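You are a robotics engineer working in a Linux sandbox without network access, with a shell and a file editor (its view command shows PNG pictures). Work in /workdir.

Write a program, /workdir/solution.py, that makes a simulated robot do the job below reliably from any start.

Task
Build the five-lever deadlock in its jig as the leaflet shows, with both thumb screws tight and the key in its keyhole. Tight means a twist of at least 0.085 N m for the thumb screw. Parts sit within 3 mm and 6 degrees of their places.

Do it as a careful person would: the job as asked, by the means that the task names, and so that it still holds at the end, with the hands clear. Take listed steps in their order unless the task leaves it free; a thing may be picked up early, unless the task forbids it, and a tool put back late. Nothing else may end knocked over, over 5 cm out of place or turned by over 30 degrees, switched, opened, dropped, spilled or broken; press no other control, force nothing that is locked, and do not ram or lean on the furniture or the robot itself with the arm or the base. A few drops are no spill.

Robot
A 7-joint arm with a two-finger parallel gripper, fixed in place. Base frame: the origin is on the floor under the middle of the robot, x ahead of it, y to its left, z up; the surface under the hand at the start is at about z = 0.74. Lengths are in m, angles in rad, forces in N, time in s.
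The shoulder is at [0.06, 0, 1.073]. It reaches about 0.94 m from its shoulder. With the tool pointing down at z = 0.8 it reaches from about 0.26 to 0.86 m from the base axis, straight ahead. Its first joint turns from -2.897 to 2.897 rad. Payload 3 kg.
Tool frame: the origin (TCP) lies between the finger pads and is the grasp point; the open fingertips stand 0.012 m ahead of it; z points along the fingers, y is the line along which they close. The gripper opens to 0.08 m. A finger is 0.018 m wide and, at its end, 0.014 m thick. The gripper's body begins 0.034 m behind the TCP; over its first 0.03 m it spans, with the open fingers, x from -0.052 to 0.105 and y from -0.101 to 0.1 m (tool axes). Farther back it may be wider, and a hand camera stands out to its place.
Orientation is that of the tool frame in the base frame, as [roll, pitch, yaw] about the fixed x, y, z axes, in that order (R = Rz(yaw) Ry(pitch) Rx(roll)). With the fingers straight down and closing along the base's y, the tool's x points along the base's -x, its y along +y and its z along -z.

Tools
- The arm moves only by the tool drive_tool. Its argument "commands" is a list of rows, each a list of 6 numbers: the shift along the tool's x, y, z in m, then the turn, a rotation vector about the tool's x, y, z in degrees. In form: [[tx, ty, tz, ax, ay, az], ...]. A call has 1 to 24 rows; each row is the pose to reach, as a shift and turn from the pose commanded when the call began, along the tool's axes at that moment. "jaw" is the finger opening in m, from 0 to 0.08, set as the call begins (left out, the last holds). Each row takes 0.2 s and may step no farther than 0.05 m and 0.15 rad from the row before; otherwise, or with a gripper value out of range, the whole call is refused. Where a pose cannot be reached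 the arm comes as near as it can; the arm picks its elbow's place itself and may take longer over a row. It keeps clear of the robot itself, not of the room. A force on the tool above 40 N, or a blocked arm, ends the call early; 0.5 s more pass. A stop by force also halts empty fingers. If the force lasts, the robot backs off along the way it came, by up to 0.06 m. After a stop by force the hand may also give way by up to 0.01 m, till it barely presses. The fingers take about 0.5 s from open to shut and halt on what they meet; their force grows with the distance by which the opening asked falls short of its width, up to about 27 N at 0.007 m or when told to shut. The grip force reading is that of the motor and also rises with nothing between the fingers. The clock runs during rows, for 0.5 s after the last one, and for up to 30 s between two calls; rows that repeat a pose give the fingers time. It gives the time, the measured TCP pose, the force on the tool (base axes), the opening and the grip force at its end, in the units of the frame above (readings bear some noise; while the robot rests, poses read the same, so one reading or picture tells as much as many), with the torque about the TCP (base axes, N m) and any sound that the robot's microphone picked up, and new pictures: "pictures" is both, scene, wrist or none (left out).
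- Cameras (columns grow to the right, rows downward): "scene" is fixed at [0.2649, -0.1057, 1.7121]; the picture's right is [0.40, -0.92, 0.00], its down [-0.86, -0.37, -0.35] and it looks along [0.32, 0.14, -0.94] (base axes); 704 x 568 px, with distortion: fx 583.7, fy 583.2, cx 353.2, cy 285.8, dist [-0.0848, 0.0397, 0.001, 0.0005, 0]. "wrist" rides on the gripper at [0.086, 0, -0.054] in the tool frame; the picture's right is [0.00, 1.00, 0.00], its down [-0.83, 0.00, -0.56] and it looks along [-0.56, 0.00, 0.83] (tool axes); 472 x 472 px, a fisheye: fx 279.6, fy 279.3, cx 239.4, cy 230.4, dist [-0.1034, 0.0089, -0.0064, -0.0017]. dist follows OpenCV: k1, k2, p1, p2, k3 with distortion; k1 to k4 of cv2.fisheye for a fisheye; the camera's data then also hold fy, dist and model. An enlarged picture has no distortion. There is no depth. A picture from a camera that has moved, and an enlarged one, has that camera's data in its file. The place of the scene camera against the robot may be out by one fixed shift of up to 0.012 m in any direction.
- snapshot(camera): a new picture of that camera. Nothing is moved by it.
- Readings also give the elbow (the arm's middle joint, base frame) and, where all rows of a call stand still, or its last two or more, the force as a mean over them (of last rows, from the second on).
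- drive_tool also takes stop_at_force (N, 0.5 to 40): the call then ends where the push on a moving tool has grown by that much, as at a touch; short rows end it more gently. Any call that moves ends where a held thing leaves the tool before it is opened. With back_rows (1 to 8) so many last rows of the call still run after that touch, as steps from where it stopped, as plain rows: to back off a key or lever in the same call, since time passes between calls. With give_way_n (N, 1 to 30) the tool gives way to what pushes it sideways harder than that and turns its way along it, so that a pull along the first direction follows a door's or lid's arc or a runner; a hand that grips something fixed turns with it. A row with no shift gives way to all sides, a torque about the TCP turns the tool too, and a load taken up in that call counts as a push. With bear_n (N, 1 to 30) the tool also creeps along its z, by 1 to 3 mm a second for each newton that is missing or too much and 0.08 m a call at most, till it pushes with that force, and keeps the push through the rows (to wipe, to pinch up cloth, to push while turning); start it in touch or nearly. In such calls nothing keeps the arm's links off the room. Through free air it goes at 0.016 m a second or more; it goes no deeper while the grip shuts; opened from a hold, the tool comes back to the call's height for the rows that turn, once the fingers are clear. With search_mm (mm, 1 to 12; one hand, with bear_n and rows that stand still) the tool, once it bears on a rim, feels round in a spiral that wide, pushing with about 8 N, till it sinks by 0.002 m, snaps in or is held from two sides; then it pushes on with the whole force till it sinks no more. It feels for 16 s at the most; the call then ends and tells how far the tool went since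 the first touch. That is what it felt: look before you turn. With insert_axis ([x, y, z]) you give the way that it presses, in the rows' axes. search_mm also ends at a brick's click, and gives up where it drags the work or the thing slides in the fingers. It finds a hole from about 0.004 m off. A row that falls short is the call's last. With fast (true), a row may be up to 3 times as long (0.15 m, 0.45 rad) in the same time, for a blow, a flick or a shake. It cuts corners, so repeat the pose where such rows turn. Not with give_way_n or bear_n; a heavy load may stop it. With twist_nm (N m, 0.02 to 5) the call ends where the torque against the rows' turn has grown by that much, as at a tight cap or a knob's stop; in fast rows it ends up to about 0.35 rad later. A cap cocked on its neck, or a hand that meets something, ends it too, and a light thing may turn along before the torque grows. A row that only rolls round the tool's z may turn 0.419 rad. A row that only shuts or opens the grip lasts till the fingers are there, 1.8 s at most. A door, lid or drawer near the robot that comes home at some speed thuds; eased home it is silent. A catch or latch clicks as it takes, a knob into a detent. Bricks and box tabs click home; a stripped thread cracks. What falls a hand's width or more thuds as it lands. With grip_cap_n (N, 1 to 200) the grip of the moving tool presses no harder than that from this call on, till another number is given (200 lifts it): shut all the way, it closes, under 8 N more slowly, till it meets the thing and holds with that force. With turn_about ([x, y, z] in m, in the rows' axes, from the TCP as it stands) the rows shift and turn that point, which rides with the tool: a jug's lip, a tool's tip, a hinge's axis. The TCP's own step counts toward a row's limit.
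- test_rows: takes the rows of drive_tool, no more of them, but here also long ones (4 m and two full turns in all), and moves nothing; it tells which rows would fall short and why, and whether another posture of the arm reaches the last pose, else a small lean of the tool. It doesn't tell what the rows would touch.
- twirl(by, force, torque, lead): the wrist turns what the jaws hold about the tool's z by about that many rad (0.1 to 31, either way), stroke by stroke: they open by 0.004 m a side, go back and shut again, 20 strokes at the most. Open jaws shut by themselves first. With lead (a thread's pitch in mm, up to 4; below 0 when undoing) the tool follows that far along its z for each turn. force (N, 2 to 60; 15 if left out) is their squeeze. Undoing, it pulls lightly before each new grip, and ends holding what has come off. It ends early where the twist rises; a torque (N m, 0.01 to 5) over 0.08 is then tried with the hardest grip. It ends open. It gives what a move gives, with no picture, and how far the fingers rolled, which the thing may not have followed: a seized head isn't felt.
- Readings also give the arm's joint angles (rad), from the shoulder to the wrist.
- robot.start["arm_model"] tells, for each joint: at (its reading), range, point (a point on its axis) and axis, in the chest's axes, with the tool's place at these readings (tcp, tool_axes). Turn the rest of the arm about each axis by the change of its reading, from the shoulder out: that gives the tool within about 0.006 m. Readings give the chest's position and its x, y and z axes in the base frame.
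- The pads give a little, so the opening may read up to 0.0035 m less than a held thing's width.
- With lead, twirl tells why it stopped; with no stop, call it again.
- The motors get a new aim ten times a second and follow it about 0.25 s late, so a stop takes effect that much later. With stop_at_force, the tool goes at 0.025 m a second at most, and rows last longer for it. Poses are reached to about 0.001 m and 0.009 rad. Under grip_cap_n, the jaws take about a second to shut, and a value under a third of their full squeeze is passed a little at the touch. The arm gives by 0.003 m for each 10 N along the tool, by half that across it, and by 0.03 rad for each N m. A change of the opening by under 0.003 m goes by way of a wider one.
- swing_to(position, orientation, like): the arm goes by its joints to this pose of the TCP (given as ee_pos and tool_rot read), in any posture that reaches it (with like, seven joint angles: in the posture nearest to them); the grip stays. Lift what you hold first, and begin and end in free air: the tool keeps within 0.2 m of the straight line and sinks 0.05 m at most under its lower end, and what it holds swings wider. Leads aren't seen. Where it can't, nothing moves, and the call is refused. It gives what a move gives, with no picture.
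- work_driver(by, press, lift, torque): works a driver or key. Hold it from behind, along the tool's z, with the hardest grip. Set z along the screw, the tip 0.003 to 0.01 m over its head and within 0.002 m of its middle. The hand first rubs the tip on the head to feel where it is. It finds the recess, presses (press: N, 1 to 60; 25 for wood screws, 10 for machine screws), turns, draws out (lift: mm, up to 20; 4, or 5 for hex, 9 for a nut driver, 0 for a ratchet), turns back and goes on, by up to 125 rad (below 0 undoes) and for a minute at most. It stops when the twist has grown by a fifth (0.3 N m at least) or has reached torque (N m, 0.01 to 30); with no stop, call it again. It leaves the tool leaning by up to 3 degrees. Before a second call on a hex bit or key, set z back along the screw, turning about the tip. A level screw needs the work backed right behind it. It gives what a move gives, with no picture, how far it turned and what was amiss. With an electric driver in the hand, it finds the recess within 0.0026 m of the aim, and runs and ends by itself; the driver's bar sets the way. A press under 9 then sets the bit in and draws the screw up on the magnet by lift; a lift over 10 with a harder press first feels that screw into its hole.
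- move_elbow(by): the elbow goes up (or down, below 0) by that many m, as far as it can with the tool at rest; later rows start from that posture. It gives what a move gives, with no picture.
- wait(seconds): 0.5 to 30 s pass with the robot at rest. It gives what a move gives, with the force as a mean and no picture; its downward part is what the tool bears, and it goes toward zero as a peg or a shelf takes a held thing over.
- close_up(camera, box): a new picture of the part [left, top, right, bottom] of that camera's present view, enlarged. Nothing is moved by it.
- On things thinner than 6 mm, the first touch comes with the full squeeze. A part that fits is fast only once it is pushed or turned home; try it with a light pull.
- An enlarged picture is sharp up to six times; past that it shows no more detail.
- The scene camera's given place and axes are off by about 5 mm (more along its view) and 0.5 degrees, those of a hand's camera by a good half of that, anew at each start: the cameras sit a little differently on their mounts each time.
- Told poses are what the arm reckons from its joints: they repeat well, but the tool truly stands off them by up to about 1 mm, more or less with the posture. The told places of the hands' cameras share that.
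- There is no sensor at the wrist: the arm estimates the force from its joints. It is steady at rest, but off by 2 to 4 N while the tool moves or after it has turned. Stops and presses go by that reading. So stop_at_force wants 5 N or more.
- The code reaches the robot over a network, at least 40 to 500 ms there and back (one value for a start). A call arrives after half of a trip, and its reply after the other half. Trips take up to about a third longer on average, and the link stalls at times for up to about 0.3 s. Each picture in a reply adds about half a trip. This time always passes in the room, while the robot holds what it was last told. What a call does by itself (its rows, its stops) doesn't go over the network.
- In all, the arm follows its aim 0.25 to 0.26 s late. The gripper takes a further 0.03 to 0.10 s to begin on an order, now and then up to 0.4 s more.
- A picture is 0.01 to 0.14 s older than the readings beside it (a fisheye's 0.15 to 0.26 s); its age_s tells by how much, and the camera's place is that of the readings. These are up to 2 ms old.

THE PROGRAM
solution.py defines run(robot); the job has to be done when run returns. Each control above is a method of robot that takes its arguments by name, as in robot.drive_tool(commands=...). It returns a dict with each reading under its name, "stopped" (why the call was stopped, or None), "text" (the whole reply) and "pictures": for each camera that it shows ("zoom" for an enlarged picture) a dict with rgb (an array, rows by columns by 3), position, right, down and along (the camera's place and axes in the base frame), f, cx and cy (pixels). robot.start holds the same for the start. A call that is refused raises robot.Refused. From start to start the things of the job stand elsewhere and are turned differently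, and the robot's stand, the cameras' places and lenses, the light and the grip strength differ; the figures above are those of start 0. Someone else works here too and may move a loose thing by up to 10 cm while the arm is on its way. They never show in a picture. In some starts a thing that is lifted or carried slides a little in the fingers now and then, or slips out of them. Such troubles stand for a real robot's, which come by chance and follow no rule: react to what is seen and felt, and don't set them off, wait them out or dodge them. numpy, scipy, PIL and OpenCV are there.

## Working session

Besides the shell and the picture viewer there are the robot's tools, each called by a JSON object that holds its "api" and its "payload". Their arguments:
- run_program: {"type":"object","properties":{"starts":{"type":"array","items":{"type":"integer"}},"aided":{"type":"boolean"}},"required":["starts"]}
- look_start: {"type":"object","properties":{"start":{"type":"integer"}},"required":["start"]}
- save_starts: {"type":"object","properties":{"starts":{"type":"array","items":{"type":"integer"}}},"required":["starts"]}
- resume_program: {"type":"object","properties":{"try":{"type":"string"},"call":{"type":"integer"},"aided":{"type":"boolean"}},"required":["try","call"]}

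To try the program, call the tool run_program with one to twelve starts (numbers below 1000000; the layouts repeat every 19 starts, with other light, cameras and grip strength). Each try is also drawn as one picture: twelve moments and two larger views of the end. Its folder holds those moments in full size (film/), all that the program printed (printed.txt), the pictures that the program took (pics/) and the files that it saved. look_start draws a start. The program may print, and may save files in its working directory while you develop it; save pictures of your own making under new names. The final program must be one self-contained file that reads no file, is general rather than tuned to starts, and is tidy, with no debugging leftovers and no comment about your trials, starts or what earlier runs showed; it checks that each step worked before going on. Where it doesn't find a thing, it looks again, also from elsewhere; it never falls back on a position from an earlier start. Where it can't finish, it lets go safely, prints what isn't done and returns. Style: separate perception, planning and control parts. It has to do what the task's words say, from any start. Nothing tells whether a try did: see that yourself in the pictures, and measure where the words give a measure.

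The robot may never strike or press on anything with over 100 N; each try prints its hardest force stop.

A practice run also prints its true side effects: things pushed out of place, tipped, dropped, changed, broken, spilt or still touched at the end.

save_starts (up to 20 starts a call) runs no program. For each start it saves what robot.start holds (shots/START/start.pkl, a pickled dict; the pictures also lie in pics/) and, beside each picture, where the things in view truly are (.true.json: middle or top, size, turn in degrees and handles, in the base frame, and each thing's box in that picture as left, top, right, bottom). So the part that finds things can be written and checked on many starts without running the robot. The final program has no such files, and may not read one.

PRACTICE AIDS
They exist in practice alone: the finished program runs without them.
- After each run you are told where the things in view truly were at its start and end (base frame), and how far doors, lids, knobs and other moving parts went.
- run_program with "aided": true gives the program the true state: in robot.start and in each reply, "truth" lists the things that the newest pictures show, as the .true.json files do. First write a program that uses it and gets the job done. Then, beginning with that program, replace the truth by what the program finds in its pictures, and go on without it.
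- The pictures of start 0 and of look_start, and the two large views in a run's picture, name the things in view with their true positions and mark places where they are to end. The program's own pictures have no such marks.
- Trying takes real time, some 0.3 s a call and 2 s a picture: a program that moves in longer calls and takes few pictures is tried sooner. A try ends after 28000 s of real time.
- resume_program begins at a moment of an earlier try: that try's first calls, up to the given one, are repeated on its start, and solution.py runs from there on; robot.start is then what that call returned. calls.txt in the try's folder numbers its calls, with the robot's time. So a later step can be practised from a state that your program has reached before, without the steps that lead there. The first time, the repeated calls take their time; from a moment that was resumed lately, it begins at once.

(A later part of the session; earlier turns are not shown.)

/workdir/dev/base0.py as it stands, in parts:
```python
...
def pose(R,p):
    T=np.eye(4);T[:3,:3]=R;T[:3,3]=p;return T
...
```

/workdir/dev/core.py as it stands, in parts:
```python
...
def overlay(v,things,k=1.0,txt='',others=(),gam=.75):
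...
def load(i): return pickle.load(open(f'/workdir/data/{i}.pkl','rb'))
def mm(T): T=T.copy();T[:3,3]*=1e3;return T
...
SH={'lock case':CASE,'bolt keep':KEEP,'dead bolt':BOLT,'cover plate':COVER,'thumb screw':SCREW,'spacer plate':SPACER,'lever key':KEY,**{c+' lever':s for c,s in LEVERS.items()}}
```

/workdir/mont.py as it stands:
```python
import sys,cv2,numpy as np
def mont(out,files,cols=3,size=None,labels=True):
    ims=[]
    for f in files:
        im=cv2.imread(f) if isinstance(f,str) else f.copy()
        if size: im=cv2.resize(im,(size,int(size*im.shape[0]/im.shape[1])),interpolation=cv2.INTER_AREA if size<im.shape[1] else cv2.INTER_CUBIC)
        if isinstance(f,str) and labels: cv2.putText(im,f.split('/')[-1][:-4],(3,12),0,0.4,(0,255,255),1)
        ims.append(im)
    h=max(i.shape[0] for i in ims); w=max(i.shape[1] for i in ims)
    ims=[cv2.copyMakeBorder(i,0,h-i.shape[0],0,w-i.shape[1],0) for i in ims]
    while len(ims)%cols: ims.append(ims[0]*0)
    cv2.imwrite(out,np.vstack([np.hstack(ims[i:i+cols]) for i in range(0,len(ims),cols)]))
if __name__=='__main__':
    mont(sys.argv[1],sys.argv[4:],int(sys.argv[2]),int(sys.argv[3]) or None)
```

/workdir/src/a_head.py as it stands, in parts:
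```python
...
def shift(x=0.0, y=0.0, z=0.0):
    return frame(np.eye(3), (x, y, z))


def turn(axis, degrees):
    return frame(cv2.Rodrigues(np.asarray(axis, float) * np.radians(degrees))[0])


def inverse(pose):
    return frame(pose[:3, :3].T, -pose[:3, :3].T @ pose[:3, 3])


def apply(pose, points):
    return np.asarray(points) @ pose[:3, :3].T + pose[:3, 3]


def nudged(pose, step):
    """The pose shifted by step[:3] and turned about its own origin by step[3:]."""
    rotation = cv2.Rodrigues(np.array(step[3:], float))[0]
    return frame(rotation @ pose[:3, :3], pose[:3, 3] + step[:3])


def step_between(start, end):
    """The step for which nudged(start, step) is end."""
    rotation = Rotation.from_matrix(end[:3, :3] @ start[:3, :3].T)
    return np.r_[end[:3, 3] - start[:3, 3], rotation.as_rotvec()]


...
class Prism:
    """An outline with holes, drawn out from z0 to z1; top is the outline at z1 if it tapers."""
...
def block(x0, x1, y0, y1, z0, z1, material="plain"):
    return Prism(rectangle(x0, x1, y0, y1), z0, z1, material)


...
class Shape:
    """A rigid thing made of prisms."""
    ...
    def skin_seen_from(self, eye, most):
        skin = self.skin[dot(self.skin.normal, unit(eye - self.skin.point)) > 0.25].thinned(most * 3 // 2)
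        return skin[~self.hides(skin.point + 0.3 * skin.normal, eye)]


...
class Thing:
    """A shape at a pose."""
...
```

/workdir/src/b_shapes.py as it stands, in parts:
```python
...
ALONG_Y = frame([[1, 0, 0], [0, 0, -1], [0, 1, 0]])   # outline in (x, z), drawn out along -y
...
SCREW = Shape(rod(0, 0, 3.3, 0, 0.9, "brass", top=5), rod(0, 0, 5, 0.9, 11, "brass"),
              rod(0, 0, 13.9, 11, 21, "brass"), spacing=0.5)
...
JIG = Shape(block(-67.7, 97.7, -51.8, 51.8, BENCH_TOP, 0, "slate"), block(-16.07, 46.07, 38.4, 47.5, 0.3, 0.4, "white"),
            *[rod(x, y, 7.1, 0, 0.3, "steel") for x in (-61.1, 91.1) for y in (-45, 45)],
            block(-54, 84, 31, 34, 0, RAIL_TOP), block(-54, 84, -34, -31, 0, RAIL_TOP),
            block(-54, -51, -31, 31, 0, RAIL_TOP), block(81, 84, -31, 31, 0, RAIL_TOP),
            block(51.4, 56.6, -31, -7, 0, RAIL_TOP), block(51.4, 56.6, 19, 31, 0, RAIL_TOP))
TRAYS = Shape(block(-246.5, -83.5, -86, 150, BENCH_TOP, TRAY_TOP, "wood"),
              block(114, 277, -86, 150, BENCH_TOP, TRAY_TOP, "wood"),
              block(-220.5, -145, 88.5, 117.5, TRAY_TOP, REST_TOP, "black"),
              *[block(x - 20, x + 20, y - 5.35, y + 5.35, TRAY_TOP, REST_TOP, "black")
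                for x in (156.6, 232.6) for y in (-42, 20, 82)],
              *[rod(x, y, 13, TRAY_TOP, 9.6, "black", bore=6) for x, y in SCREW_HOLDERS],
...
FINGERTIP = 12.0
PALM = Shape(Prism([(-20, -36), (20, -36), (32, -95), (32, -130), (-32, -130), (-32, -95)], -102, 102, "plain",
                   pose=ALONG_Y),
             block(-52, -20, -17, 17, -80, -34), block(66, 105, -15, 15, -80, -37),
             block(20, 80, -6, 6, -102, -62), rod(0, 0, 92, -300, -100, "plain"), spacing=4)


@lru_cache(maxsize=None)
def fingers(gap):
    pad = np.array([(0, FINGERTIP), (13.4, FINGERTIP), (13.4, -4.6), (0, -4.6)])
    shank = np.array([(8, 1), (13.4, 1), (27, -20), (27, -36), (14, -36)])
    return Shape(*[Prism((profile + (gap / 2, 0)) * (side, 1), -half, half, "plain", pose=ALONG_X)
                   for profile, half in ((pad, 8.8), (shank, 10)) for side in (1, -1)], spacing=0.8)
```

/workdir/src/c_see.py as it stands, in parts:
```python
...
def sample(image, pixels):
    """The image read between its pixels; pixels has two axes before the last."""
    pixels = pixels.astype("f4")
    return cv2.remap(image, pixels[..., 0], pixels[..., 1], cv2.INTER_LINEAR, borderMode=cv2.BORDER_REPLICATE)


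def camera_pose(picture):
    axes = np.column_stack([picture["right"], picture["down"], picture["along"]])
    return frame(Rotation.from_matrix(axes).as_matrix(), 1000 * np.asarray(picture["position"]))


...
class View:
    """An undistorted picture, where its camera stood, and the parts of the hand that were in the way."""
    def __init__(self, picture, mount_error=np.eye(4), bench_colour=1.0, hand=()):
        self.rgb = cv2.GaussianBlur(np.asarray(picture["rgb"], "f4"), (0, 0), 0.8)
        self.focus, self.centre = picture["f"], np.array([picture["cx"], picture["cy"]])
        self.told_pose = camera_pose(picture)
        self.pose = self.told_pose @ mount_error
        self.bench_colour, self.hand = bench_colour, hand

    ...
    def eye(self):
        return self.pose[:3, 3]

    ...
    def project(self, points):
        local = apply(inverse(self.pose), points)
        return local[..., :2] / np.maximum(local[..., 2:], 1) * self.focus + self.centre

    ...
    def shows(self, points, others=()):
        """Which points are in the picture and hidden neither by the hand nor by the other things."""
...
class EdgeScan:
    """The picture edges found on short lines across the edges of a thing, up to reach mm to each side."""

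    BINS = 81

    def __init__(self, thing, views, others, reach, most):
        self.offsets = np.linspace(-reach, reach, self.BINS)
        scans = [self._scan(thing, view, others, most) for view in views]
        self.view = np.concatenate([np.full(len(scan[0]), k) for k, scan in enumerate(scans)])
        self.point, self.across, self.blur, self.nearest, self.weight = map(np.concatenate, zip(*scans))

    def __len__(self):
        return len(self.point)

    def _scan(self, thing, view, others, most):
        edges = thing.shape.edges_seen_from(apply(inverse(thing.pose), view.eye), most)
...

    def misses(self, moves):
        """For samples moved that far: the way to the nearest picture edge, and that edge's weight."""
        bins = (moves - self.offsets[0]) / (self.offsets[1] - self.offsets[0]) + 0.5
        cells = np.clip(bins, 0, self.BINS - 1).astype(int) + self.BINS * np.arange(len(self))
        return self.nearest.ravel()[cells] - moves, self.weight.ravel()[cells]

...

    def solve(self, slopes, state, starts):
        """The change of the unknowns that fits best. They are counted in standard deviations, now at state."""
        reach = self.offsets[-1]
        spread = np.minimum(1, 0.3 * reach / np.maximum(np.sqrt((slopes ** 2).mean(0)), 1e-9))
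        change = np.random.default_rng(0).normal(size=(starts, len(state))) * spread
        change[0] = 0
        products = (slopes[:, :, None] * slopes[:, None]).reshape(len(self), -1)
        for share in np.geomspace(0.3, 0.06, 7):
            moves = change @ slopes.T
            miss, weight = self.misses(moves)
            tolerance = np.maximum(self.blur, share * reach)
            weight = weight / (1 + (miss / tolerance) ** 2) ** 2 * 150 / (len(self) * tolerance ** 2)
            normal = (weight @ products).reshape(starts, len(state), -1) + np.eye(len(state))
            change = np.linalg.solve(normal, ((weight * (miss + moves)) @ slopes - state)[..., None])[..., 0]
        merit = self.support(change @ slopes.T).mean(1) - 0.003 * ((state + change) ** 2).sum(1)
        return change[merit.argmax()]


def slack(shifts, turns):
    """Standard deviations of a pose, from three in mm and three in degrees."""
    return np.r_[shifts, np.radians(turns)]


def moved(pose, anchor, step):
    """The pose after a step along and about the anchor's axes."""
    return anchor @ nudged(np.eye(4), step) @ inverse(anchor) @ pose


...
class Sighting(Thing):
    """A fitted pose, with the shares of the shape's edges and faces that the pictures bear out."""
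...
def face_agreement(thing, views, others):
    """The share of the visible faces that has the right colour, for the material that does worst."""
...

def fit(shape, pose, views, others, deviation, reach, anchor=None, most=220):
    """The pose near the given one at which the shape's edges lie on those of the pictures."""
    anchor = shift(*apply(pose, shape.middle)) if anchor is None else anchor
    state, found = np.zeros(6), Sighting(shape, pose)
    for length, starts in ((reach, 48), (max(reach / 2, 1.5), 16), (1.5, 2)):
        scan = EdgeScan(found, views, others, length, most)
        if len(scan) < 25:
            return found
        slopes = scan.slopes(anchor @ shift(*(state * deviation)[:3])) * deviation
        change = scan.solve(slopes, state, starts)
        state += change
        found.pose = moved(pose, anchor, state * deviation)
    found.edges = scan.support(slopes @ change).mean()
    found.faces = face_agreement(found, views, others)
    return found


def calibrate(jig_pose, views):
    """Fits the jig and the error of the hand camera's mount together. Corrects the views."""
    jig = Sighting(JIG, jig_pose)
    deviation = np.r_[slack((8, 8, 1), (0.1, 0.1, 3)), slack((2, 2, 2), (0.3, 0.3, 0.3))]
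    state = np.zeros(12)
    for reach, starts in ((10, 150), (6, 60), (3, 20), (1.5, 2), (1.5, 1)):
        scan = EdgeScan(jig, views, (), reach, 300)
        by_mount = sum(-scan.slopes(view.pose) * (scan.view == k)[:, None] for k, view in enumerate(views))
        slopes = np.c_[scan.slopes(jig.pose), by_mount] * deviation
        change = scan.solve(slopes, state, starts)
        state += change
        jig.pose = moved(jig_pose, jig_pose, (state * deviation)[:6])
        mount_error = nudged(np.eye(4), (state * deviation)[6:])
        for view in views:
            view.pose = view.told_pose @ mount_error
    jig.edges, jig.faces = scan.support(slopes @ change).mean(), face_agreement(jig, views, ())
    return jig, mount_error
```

View /workdir/pics/a.png

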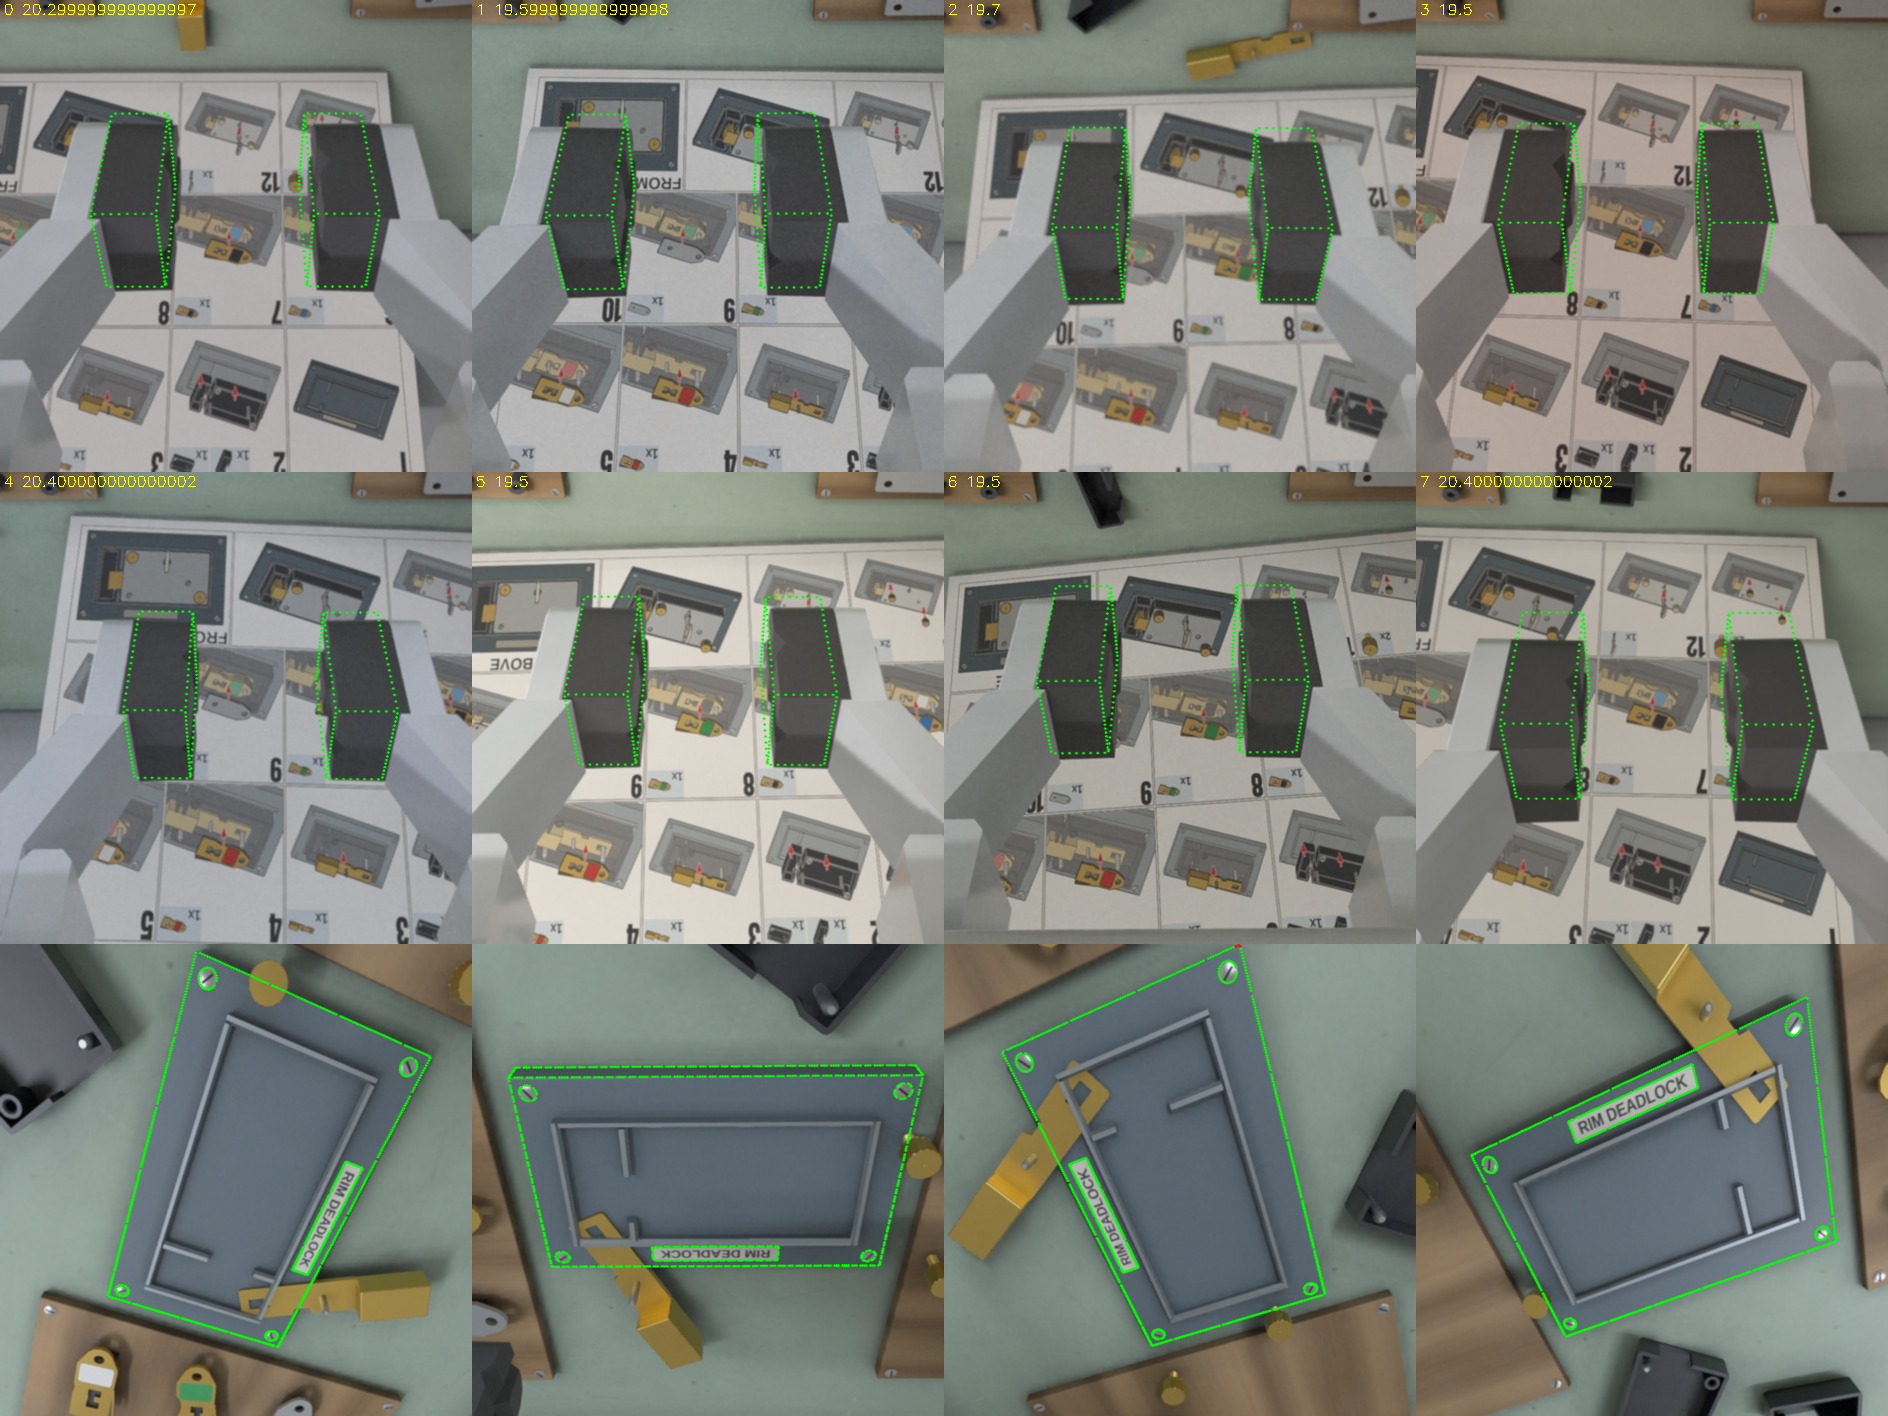

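```bash
cd /workdir/dev; sed -i 's/slack((8, 8, 1), (0.1, 0.1, 3)), slack((2, 2, 2), (0.3, 0.3, 0.3))/slack((8, 8, 0.2), (0.1, 0.1, 3)), slack((2, 2, 5), (0.3, 0.3, 0.3))/' ../src/c_see.py; cat > t.py <<'E'
from core import *
ims=[];C={};R=[]
def pads(g): return Shape(*[Prism([(8.8,-4.6),(8.8,10.6),(-8.8,10.6),(-8.8,-4.6)],*sorted((s*(g/2+.3),s*(g/2+8.8))),'black',pose=ALONG_Y) for s in(1,-1)],spacing=.5)
for i in range(19):
    D=load(i);L=D['log'];t=time.time()
    vs=[View(e['pic']) for e in L if e['name']=='jig']
    j,dX=calibrate(mm(D['J'])@shift(1,1,0),vs);C[i]=(j.pose,dX)
    out=[]
    for k,g in((0,20),(1,80)):
        e=L[k];v=View(e['pic'],dX);T=v.told_pose@inverse(mm(D['X']))
        f=fit(pads(g),T,[v],(),slack((2,2,2),(.01,.01,.3)),3,T,400);out+=[*(inverse(T)@f.pose)[:3,3],f.edges]
        if i in(0,7,13): ims.append(overlay(v,[f],1.3,txt=f'{i} {g}')[100:450])
    R.append(out)
    print(i,j.pose[:3,3],round(j.edges,2),step_between(np.eye(4),dX)*[1,1,1,1e3,1e3,1e3],np.array(out))
print(np.median(R,0),np.std(R,0))
mont('../pics/a.png',ims,2)
pickle.dump(C,open('cal.pkl','wb'))
E
python t.py
```

```text
0 [605.18  83.37 749.99] 0.75 [ 0.23  1.87  0.9  -5.69 -0.53 -1.38] [-0.91  1.24  0.11  0.66  0.23  1.19 -0.61  0.49]
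1 [334.23 593.14 749.99] 0.76 [ 2.69  2.5   1.84 -3.2   1.17  6.8 ] [-3.41  0.62  0.67  0.58 -0.01  0.69 -1.05  0.47]
2 [406.   593.24 750.  ] 0.7 [-1.3   0.03 -0.48 -1.14 -2.25 -1.93] [-4.23  0.29  1.93  0.54 -1.74  0.07  0.28  0.46]
3 [604.97 -17.51 750.  ] 0.75 [ 1.9   0.36 -1.62 -2.06  1.54 -0.84] [-3.15 -0.78  1.42  0.57  0.42 -0.67 -0.39  0.48]
4 [333.85 593.43 750.01] 0.76 [-2.89 -2.52 -4.99  4.43 -4.14 -0.17] [-0.88  0.37 -0.05  0.6   0.33  0.28 -0.76  0.48]
5 [606.06 133.86 750.  ] 0.82 [ 0.68 -0.17 -2.66 -2.62  0.83 -1.78] [-4.53  0.69  1.51  0.63 -0.92  0.61 -0.37  0.53]
6 [556.94 183.98 749.99] 0.72 [ 0.95  1.51 -3.38 -1.67  1.63  2.3 ] [-1.48  0.28 -0.45  0.54 -1.3   0.83 -0.52  0.48]
7 [606.51 -17.76 750.02] 0.81 [-0.27 -0.81  8.64 -3.26  0.47 -1.78] [-1.96  0.37 -0.13  0.67 -1.35  0.12 -0.44  0.49]
8 [371.51 628.14 749.99] 0.73 [-1.02  2.01 -0.08 -2.33 -0.58 -1.45] [-3.19 -0.23  1.08  0.59 -1.34 -0.43 -0.29  0.47]
9 [439.2  488.34 749.99] 0.75 [ 1.25  2.48  4.27 -1.89  0.5  -3.49] [-3.16  0.83  1.24  0.58 -0.07  0.82 -0.2   0.47]
10 [605.24  34.15 749.99] 0.77 [-0.32  0.92  0.69 -0.08  0.74 -3.31] [-2.44  1.53  1.08  0.58  1.32  1.45 -0.73  0.49]
11 [439.86 559.55 749.99] 0.77 [-1.4   1.18 -2.28  0.23 -1.07 -1.59] [-1.33  1.84  0.64  0.63  0.03  1.69 -0.22  0.45]
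12 [ 487.16 -371.63  750.  ] 0.71 [ 0.13  0.49  4.1   2.6  -1.79 -3.36] [-1.89 -1.35  0.36  0.59 -1.33 -1.43  0.09  0.45]
13 [606.64 133.68 750.01] 0.77 [-0.39 -0.35  8.4  -4.36 -2.07  3.05] [-2.23  1.71 -0.01  0.65 -1.01  1.57 -0.69  0.5 ]
14 [510.42 488.21 750.01] 0.72 [ 0.49 -1.6  -0.84  1.29 -5.86  3.39] [-1.42  0.08 -0.48  0.65 -0.71  0.07 -0.86  0.5 ]
15 [440.75 488.71 749.99] 0.77 [-1.78  2.94  2.24 -0.79 -3.32 -2.98] [-1.78  1.84 -0.39  0.65 -1.08  1.69 -0.75  0.44]
16 [406.19 523.5  750.01] 0.74 [ 0.51 -1.8   3.89  5.25  1.41 -3.65] [-3.61  0.7   0.99  0.58 -1.01  0.64 -0.16  0.45]
17 [474.4  521.95 750.01] 0.69 [ 0.19 -1.12  2.05  4.46 -0.63  0.6 ] [-2.61  0.22  0.9   0.57  0.77  0.02 -0.64  0.45]
18 [605.63 -18.36 750.01] 0.79 [-3.87 -0.67  3.1  -0.54 -7.16 -1.45] [-3.14 -0.68  0.6   0.64 -0.49 -0.95 -0.59  0.53]
[-2.44  0.37  0.64  0.59 -0.71  0.61 -0.52  0.48] [1.05 0.87 0.7  0.04 0.83 0.87 0.32 0.02]
```

View /workdir/pics/a.png

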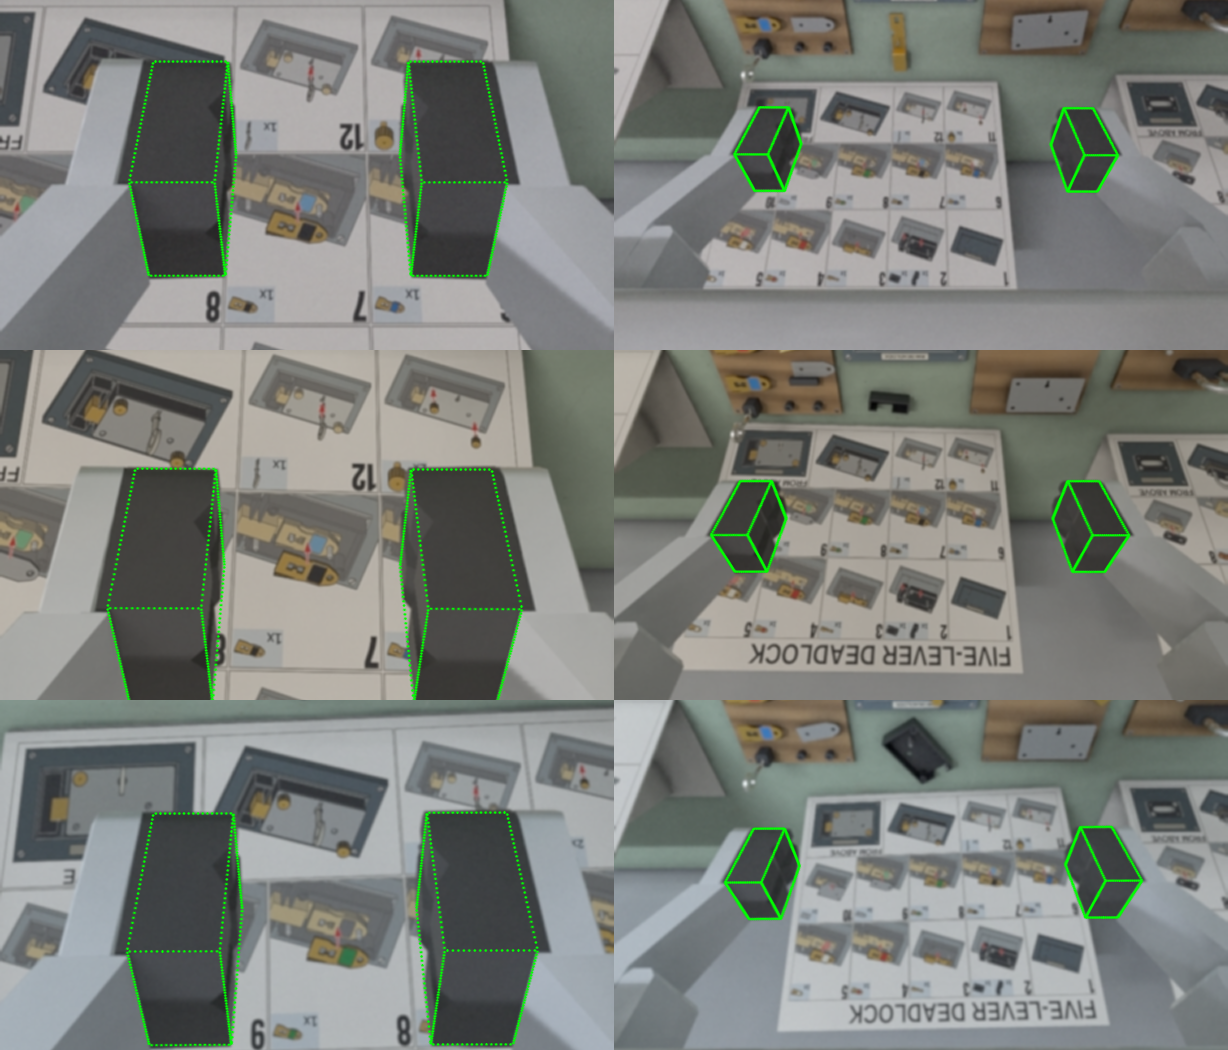

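```bash
cd /workdir; python - <<'E'
s=open('src/c_see.py').read()
a=s.index("    def __init__(self, thing, views, others, reach, most):");b=s.index("    def __len__(self):\n        return len(self.point)\n\n    def _scan")
s=s[:a]+'''    def __init__(self, sights, others, reach, most):
        """sights: pairs of a thing and a view of it."""
        self.offsets = np.linspace(-reach, reach, self.BINS)
        self.views = [view for _, view in sights]
        scans = [self._scan(thing, view, others, most) for thing, view in sights]
        self.sight = np.concatenate([np.full(len(scan[0]), k) for k, scan in enumerate(scans)])
        self.point, self.across, self.blur, self.nearest, self.weight = map(np.concatenate, zip(*scans))

'''+s[b:]
a=s.index("    def misses(self, moves):")
s=s[:a]+'''    def camera_slopes(self):
        """The same for shifts and turns of each view's camera."""
        return [-self.slopes(view.pose) * (self.sight == k)[:, None] for k, view in enumerate(self.views)]

'''+s[a:]
a=s.index("    def solve(self, slopes");b=s.index("def slack(")
s=s[:a]+'''    def solve(self, slopes, state, starts, loose):
        """The change of the unknowns that fits best, and the share of the samples that bears it out.

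        The unknowns are counted in standard deviations and now stand at state. The cameras of the
        first loose views may stand a little off their told places.
        """
        reach, unknowns = self.offsets[-1], len(state)
        slopes = np.hstack([slopes, *[self.CAMERA_PLAY * s[:, :2] for s in self.camera_slopes()[:loose]]])
        state = np.r_[state, np.zeros(2 * loose)]
        spread = np.minimum(1, 0.3 * reach / np.maximum(np.sqrt((slopes ** 2).mean(0)), 1e-9))
        change = np.random.default_rng(0).normal(size=(starts, len(state))) * spread
        change[0] = 0
        for share in np.geomspace(0.3, 0.06, 7):
            moves = change @ slopes.T
            miss, weight = self.misses(moves)
            tolerance = np.maximum(self.blur, share * reach)
            weight = weight / (1 + (miss / tolerance) ** 2) ** 2 * 150 / (len(self) * tolerance ** 2)
            normal = (weight[:, None] * slopes.T) @ slopes + np.eye(len(state))
            change = np.linalg.solve(normal, ((weight * (miss + moves)) @ slopes - state)[..., None])[..., 0]
        support = self.support(change @ slopes.T).mean(1)
        best = np.argmax(support - 0.003 * ((state + change) ** 2).sum(1))
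        return change[best, :unknowns], support[best]


'''+s[b:]
s=s.replace("    BINS = 81\n","    BINS = 81\n    CAMERA_PLAY = 0.3\n")
a=s.index("def fit(shape")
s=s[:a]+'''def fit(shape, pose, views, others, deviation, reach, anchor=None):
    """The pose near the given one at which the shape's edges lie on those of the pictures."""
    anchor = shift(*apply(pose, shape.middle)) if anchor is None else anchor
    state, found = np.zeros(6), Sighting(shape, pose)
    for length, starts in ((reach, 48), (max(reach / 2, 1.5), 16), (1.5, 4)):
        scan = EdgeScan([(found, view) for view in views], others, length, 220)
        if len(scan) < 25:
            return Sighting(shape, pose)
        slopes = scan.slopes(anchor @ shift(*(state * deviation)[:3])) * deviation
        change, found.edges = scan.solve(slopes, state, starts, len(views) if len(views) > 1 else 0)
        state += change
        found.pose = moved(pose, anchor, state * deviation)
    found.faces = face_agreement(found, views, others)
    return found


def calibrate(jig_pose, jig_views, pads, pad_views):
    """Fits the jig and the error of the hand camera's mount together, and corrects the views."""
    jig = Sighting(JIG, jig_pose)
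    sights = [(jig, view) for view in jig_views] + [(pads, view) for view in pad_views]
    deviation = np.r_[slack((6, 6, 4), (0.1, 0.1, 2)), slack((2.5, 2.5, 5), (0.3, 0.3, 0.3))]
    state = np.zeros(12)
    for reach, starts in ((9, 200), (6, 100), (3, 40), (1.5, 10), (1.5, 1)):
        scan = EdgeScan(sights, (), reach, 250)
        on_jig = scan.sight[:, None] < len(jig_views)
        slopes = np.c_[scan.slopes(jig.pose) * on_jig, sum(scan.camera_slopes())] * deviation
        change, jig.edges = scan.solve(slopes, state, starts, 0)
        state += change
        jig.pose = moved(jig_pose, jig_pose, (state * deviation)[:6])
        mount_error = nudged(np.eye(4), (state * deviation)[6:])
        for _, view in sights:
            view.pose = view.told_pose @ mount_error
    jig.faces = face_agreement(jig, jig_views, ())
    return jig, mount_error
'''
open('src/c_see.py','w').write(s)
s=open('src/b_shapes.py').read()
s=s.replace("spacing=4)\n\n\n@lru",'''spacing=4)
OPEN_PADS = Shape(block(-9.5, 8.1, 40.3, 48.8, -5.1, 10.1, "black"), block(-9.5, 8.1, -48.8, -40.3, -5.1, 10.1, "black"),
                  spacing=0.5)\n\n\n@lru''')
open('src/b_shapes.py','w').write(s)
E
cd dev; cat >> core.py <<'E'
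def views_of(i,D=None):
    D=D or load(i);J,dX=pickle.load(open('/workdir/dev/cal.pkl','rb'))[i];out={}
    for e in D['log']:
        if e['cam']=='wrist':
            T=camera_pose(e['pic'])@inverse(mm(D['X']))
            out.setdefault(e['name'],[]).append(View(e['pic'],dX,hand=[Thing(fingers(round(e['gap']*1e3)),T),Thing(PALM,T)]))
    return D,J,out
E
cat > t.py <<'E'
from core import *
C={}
for i in range(19):
    D=load(i);L=D['log'];t=time.time()
    vs=[View(e['pic']) for e in L if e['name']=='jig'];v=View(L[1]['pic']);T=v.told_pose@inverse(mm(D['X']))
    j,dX=calibrate(mm(D['J'])@shift(3,-1,2),vs,Thing(OPEN_PADS,T),[v,v]);C[i]=(j.pose,dX)
    print(i,j.pose[:3,3],round(j.edges,2),step_between(np.eye(4),dX)*[1,1,1,1e3,1e3,1e3])
pickle.dump(C,open('cal.pkl','wb'))
G={}
for i in range(19):
    D,J,V=views_of(i);G[i]=[];ns=0;out=[]
    for t in D['truth']:
        n=t['name']
        if n not in SH: continue
        sh=SH[n];vs=V[n]
        if sh is SCREW: vs=vs[ns::2];ns+=1
        c=np.array(t['centre'])*1e3;tl=t.get('tilt',0)
        H=[shift(*c)@turn(EZ,t['yaw'])@turn([np.cos(a),np.sin(a),0],tl)@shift(*-sh.middle) for a in (np.arange(8)*np.pi/4 if tl>2 else [0])]
        f=max((fit(sh,h,vs,[Thing(TRAYS,J)],slack((2,2,2),(3,3,3)),4) for h in H),key=lambda f:f.edges)
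        G[i].append((n,f.pose));out.append(f"{n[:3]} {f.edges:.2f}"+(f" d{np.linalg.norm(f.middle-c):.0f}" if np.linalg.norm(f.middle-c)>3.5 else ''))
    print(i,*out,sep=' | ')
pickle.dump(G,open('gt.pkl','wb'))
E
time python t.py
```

```text
0 [605.26  83.31 749.8 ] 0.62 [-1.48  2.7   1.25 -2.1   5.46 -0.32]
1 [334.23 593.17 749.41] 0.65 [ 1.61  3.04  2.46 -0.08  5.37  6.41]
2 [405.98 593.21 750.8 ] 0.61 [-1.46 -0.35 -1.28 -4.26 -1.78 -1.05]
3 [605.   -17.53 750.1 ] 0.64 [ 2.96  1.71 -1.41  2.84 -2.19 -2.04]
4 [333.88 593.48 749.59] 0.65 [-3.24 -1.55 -4.56  8.77 -3.09  1.9 ]
5 [606.15 133.98 749.88] 0.71 [-0.31 -0.27 -2.85 -2.88  4.33 -1.07]
6 [556.95 183.94 750.01] 0.63 [-0.31  0.82 -3.51 -4.24  5.79  4.34]
7 [606.5  -17.67 750.1 ] 0.71 [-0.44 -1.47  8.4  -5.86  1.01 -0.84]
8 [371.5  628.13 750.25] 0.63 [-0.38  1.72 -0.36 -3.88 -2.88 -1.78]
9 [439.29 488.29 750.22] 0.65 [ 0.09  3.36  4.21  0.74  4.18 -0.84]
10 [605.27  34.12 750.66] 0.65 [-1.2   1.85  0.2   1.89  3.68 -1.68]
11 [439.93 559.54 750.09] 0.64 [-3.87  2.14 -2.23  3.4   7.34  2.16]
12 [ 487.18 -371.63  750.14] 0.6 [ 1.59  0.77  4.1   3.54 -6.87 -5.24]
13 [606.78 133.67 749.58] 0.65 [-2.73 -0.66  8.5  -4.86  5.98  5.74]
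14 [510.36 488.23 749.71] 0.64 [ 0.2  -1.83 -0.55  1.04 -4.27  1.45]
15 [440.8  488.57 749.88] 0.62 [-4.35  2.77  2.51 -1.2   5.44  0.71]
16 [406.2  523.46 750.46] 0.64 [-0.41 -1.99  3.52  3.66  4.44 -1.78]
17 [474.44 521.92 750.02] 0.58 [ 0.22 -0.    2.4   8.86 -0.72  0.7 ]
18 [605.6  -18.33 750.35] 0.66 [ -2.91  -0.4    2.9   -0.19 -10.26  -3.29]
0 | loc 0.00 | bol 0.00 | dea 0.00 | red 0.00 | whi 0.00 | blu 0.00 | bla 0.00 | gre 0.00 | spa 0.00 | cov 0.00 | lev 0.00 | thu 0.00 | thu 0.00
1 | loc 0.00 | bol 0.00 | dea 0.00 | red 0.00 | whi 0.00 | blu 0.00 | bla 0.00 | gre 0.00 | spa 0.00 | cov 0.00 | lev 0.00 | thu 0.00 | thu 0.00
2 | loc 0.00 | bol 0.00 | dea 0.00 | red 0.00 | whi 0.00 | blu 0.00 | bla 0.00 | gre 0.00 | spa 0.00 | cov 0.00 | lev 0.00 | thu 0.00 | thu 0.00
3 | loc 0.00 | bol 0.00 | dea 0.00 | red 0.00 | whi 0.00 | blu 0.00 | bla 0.00 | gre 0.00 | spa 0.00 | cov 0.00 | lev 0.00 | thu 0.00 | thu 0.00
4 | loc 0.00 | bol 0.00 | dea 0.00 | red 0.00 | whi 0.00 | blu 0.00 | bla 0.00 | gre 0.00 | spa 0.00 | cov 0.00 | lev 0.00 | thu 0.00 | thu 0.00
5 | loc 0.00 | bol 0.00 | dea 0.00 | red 0.00 | whi 0.00 | blu 0.00 | bla 0.00 | gre 0.00 | spa 0.00 | cov 0.00 | lev 0.00 | thu 0.00 | thu 0.00
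6 | loc 0.00 | bol 0.00 | dea 0.00 | red 0.00 | whi 0.00 | blu 0.00 | bla 0.00 | gre 0.00 | spa 0.00 | cov 0.00 | lev 0.00 | thu 0.00 | thu 0.00
7 | loc 0.00 | bol 0.00 | dea 0.00 | red 0.00 | whi 0.00 | blu 0.00 | bla 0.00 | gre 0.00 | spa 0.00 | cov 0.00 | lev 0.00 | thu 0.00 | thu 0.00
8 | loc 0.00 | bol 0.00 | dea 0.00 | red 0.00 | whi 0.00 | blu 0.00 | bla 0.00 | gre 0.00 | spa 0.00 | cov 0.00 | lev 0.00 | thu 0.00 | thu 0.00
9 | loc 0.00 | bol 0.00 | dea 0.00 | red 0.00 | whi 0.00 | blu 0.00 | bla 0.00 | gre 0.00 | spa 0.00 | cov 0.00 | lev 0.00 | thu 0.00 | thu 0.00
10 | loc 0.00 | bol 0.00 | dea 0.00 | red 0.00 | whi 0.00 | blu 0.00 | bla 0.00 | gre 0.00 | spa 0.00 | cov 0.00 | lev 0.00 | thu 0.00 | thu 0.00
11 | loc 0.00 | bol 0.00 | dea 0.00 | red 0.00 | whi 0.00 | blu 0.00 | bla 0.00 | gre 0.00 | spa 0.00 | cov 0.00 | lev 0.00 | thu 0.00 | thu 0.00
12 | loc 0.00 | bol 0.00 | dea 0.00 | red 0.00 | whi 0.00 | blu 0.00 | bla 0.00 | gre 0.00 | spa 0.00 | cov 0.00 | lev 0.00 | thu 0.00 | thu 0.00
13 | loc 0.00 | bol 0.00 | dea 0.00 | red 0.00 | whi 0.00 | blu 0.00 | bla 0.00 | gre 0.00 | spa 0.00 | cov 0.00 | lev 0.00 | thu 0.00 | thu 0.00
14 | loc 0.00 | bol 0.00 | dea 0.00 | red 0.00 | whi 0.00 | blu 0.00 | bla 0.00 | gre 0.00 | spa 0.00 | cov 0.00 | lev 0.00 | thu 0.00 | thu 0.00
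15 | loc 0.00 | bol 0.00 | dea 0.00 | red 0.00 | whi 0.00 | blu 0.00 | bla 0.00 | gre 0.00 | spa 0.00 | cov 0.00 | lev 0.00 | thu 0.00 | thu 0.00
16 | loc 0.00 | bol 0.00 | dea 0.00 | red 0.00 | whi 0.00 | blu 0.00 | bla 0.00 | gre 0.00 | spa 0.00 | cov 0.00 | lev 0.00 | thu 0.00 | thu 0.00
17 | loc 0.00 | bol 0.00 | dea 0.00 | red 0.00 | whi 0.00 | blu 0.00 | bla 0.00 | gre 0.00 | spa 0.00 | cov 0.00 | lev 0.00 | thu 0.00 | thu 0.00
18 | loc 0.00 | bol 0.00 | dea 0.00 | red 0.00 | whi 0.00 | blu 0.00 | bla 0.00 | gre 0.00 | spa 0.00 | cov 0.00 | lev 0.00 | thu 0.00 | thu 0.00
real	0m9.770s
user	0m14.978s
sys	0m0.405s
```

```bash
cd /workdir; python - <<'E'
s=open('src/b_shapes.py').read()
a=s.index("PALM = Shape(");b=s.index("OPEN_PADS")
s=s[:a]+'''PALM = Shape(Prism([(-20, -36), (20, -36), (32, -95), (32, -130), (-32, -130), (-32, -95)], -102, 102, "plain",
                   pose=ALONG_Y))
HAND = Shape(*PALM.prisms, block(-52, -20, -17, 17, -80, -34), block(66, 105, -15, 15, -80, -37),
             block(20, 80, -6, 6, -102, -62), rod(0, 0, 92, -300, -100, "plain"), spacing=3)
'''+s[b:]
open('src/b_shapes.py','w').write(s)
E
cd dev; export OMP_NUM_THREADS=1 OPENBLAS_NUM_THREADS=1; time python t.py | tail -19
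```

```text
0 | loc 0.75 | bol 0.77 | dea 0.61 | red 0.83 | whi 0.83 | blu 0.81 | bla 0.84 | gre 0.81 | spa 0.84 | cov 0.79 | lev 0.66 | thu 0.81 | thu 0.80
1 | loc 0.73 | bol 0.79 | dea 0.72 | red 0.86 | whi 0.85 | blu 0.84 | bla 0.82 | gre 0.85 | spa 0.86 | cov 0.76 | lev 0.68 | thu 0.82 | thu 0.78
2 | loc 0.69 | bol 0.73 | dea 0.69 | red 0.86 | whi 0.84 | blu 0.84 | bla 0.85 | gre 0.86 | spa 0.87 | cov 0.69 | lev 0.60 | thu 0.79 | thu 0.81
3 | loc 0.70 | bol 0.79 | dea 0.67 | red 0.83 | whi 0.86 | blu 0.82 | bla 0.83 | gre 0.82 | spa 0.86 | cov 0.81 | lev 0.65 | thu 0.81 | thu 0.77
4 | loc 0.73 | bol 0.79 | dea 0.66 | red 0.76 | whi 0.85 | blu 0.85 | bla 0.84 | gre 0.86 | spa 0.87 | cov 0.71 | lev 0.65 | thu 0.81 | thu 0.82
5 | loc 0.75 | bol 0.83 | dea 0.65 | red 0.85 | whi 0.81 | blu 0.84 | bla 0.87 | gre 0.82 | spa 0.90 | cov 0.82 | lev 0.72 | thu 0.87 | thu 0.85
6 | loc 0.72 | bol 0.81 | dea 0.67 | red 0.85 | whi 0.86 | blu 0.83 | bla 0.86 | gre 0.85 | spa 0.87 | cov 0.82 | lev 0.71 | thu 0.84 | thu 0.82
7 | loc 0.76 | bol 0.84 | dea 0.74 | red 0.86 | whi 0.87 | blu 0.85 | bla 0.85 | gre 0.83 | spa 0.79 | cov 0.81 | lev 0.71 | thu 0.87 | thu 0.86
8 | loc 0.72 | bol 0.85 | dea 0.69 | red 0.86 | whi 0.86 | blu 0.86 | bla 0.86 | gre 0.85 | spa 0.85 | cov 0.72 | lev 0.67 | thu 0.69 | thu 0.84
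9 | loc 0.71 | bol 0.77 | dea 0.67 | red 0.79 | whi 0.79 | blu 0.78 | bla 0.82 | gre 0.79 | spa 0.78 | cov 0.78 | lev 0.64 | thu 0.82 | thu 0.82
10 | loc 0.73 | bol 0.81 | dea 0.76 | red 0.85 | whi 0.86 | blu 0.82 | bla 0.84 | gre 0.85 | spa 0.87 | cov 0.81 | lev 0.67 | thu 0.84 | thu 0.83
11 | loc 0.72 | bol 0.78 | dea 0.70 | red 0.84 | whi 0.85 | blu 0.84 | bla 0.84 | gre 0.85 | spa 0.88 | cov 0.74 | lev 0.71 | thu 0.81 | thu 0.84
12 | loc 0.71 | bol 0.78 | dea 0.67 | red 0.78 | whi 0.80 | blu 0.76 | bla 0.80 | gre 0.79 | spa 0.77 | cov 0.79 | lev 0.66 | thu 0.63 | thu 0.82
13 | loc 0.76 | bol 0.80 | dea 0.72 | red 0.82 | whi 0.83 | blu 0.81 | bla 0.84 | gre 0.80 | spa 0.81 | cov 0.80 | lev 0.67 | thu 0.79 | thu 0.83
14 | loc 0.73 | bol 0.85 | dea 0.63 | red 0.84 | whi 0.83 | blu 0.83 | bla 0.85 | gre 0.84 | spa 0.87 | cov 0.77 | lev 0.68 | thu 0.85 | thu 0.86
15 | loc 0.74 | bol 0.80 | dea 0.73 | red 0.85 | whi 0.84 | blu 0.84 | bla 0.85 | gre 0.85 | spa 0.88 | cov 0.81 | lev 0.66 | thu 0.81 | thu 0.81
16 | loc 0.74 | bol 0.78 | dea 0.70 | red 0.84 | whi 0.86 | blu 0.83 | bla 0.85 | gre 0.85 | spa 0.85 | cov 0.81 | lev 0.71 | thu 0.75 | thu 0.82
17 | loc 0.72 | bol 0.81 | dea 0.59 | red 0.81 | whi 0.82 | blu 0.81 | bla 0.82 | gre 0.83 | spa 0.84 | cov 0.75 | lev 0.66 | thu 0.81 | thu 0.82
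18 | loc 0.77 | bol 0.81 | dea 0.65 | red 0.86 | whi 0.87 | blu 0.85 | bla 0.88 | gre 0.85 | spa 0.88 | cov 0.81 | lev 0.71 | thu 0.82 | thu 0.80
real	0m32.094s
user	0m31.347s
sys	0m0.463s
```

```bash
cd /workdir/dev; export OMP_NUM_THREADS=1 OPENBLAS_NUM_THREADS=1; cat > col.py <<'E'
from core import *
G=pickle.load(open('gt.pkl','rb'));S={};B={}
BENCH=Shape(block(-280,290,-300,150,-20,-10,'bench'),spacing=4)
for i in range(19):
    D,J,V=views_of(i);things=[Thing(SH[n],p) for n,p in G[i]];fix=[Thing(TRAYS,J),Thing(JIG,J),Thing(BENCH,J)];raw={}
    def take(t,v,tag=''):
        s=t.shape.skin_seen_from(apply(inverse(t.pose),v.eye),400 if t in fix else 120);P=apply(t.pose,s.point);ok=v.shows(P,[o for o in things+fix if o is not t])
        if ok.sum()==0: return
        c=sample(v.rgb,v.project(P[ok])[:,None])[:,0]
        for m in set(s.material[ok]): raw.setdefault(m+tag,[]).append(c[s.material[ok]==m])
    for v in V['survey']+V['jig']:
        for t in fix: take(t,v)
    ns=0
    for (n,_),t in zip(G[i],things):
        vs=V[n]
        if t.shape is SCREW: vs=vs[ns::2];ns+=1
        for v in vs: take(t,v,'_key' if t.shape is KEY else '')
    b=np.median(np.concatenate(raw['bench']),0);B[i]=b
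    for m in raw: S.setdefault(m,[]).append(np.concatenate(raw[m])/b)
S={m:np.concatenate(S[m]) for m in S};pickle.dump((S,B),open('col.pkl','wb'))
ims=[]
for m,c in sorted(S.items()):
    if m=='plain': continue
    r,g,b=(c+.05).T;u,w,l=np.log(r/g),np.log(b/g),np.log(c.max(1)+.05)
    print(f'{m:10}',*[np.percentile(x,[2,10,50,90,98]) for x in (u,w,np.exp(l)-.05)])
    H=np.histogram2d(-w,u,300,[[-1,1.5],[-1.1,1.4]])[0];im=cv2.applyColorMap((255*(H/H.max())**.3).astype('u1'),cv2.COLORMAP_INFERNO)
    for x in np.arange(-1,1.5,.5):
        for y in np.arange(-1.5,1.1,.5): cv2.drawMarker(im,(int((x+1.1)*120),int((1-y)*120)),(0,255,0),0,7 if x==0==y else 3)
    cv2.putText(im,m,(3,14),0,.5,(0,255,255));ims.append(im)
mont('../pics/a.png',ims,6)
E
python col.py
```

```text
bench      [-0.01 -0.01  0.    0.02  0.23] [-0.19 -0.01  0.    0.02  0.06] [0.34 0.74 1.   1.23 1.33]
black      [-0.04 -0.    0.09  0.13  0.3 ] [-0.17  0.01  0.12  0.17  0.22] [0.03 0.08 0.33 0.5  1.14]
blue       [-0.84 -0.79 -0.72 -0.64 -0.58] [0.57 0.59 0.61 0.63 0.64] [1.31 1.37 1.45 1.57 1.64]
brass      [0.15 0.21 0.35 0.45 0.54] [-1.13 -0.8  -0.71 -0.51 -0.25] [0.36 0.63 1.13 1.37 1.89]
green      [-0.96 -0.91 -0.83 -0.62 -0.44] [-0.49 -0.48 -0.45 -0.35 -0.26] [0.82 0.86 0.96 1.06 1.17]
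red        [0.94 1.15 1.25 1.31 1.34] [-0.03  0.01  0.04  0.07  0.11] [1.26 1.33 1.46 1.59 1.66]
slate      [-0.04 -0.03 -0.01  0.02  0.13] [0.05 0.15 0.19 0.2  0.21] [0.43 0.59 0.78 0.91 1.23]
steel      [0.08 0.09 0.1  0.12 0.3 ] [-0.16  0.09  0.11  0.12  0.14] [0.44 0.84 1.04 1.2  1.34]
steel_key  [0.   0.01 0.12 0.24 0.3 ] [-0.24 -0.15 -0.05  0.08  0.17] [0.35 0.55 0.78 1.16 1.77]
white      [0.1  0.11 0.12 0.13 0.14] [0.03 0.05 0.07 0.11 0.12] [0.81 1.05 1.56 1.8  1.92]
wood       [0.16 0.31 0.34 0.36 0.38] [-0.31 -0.25 -0.2  -0.15  0.06] [0.33 0.56 0.91 1.13 1.27]
```

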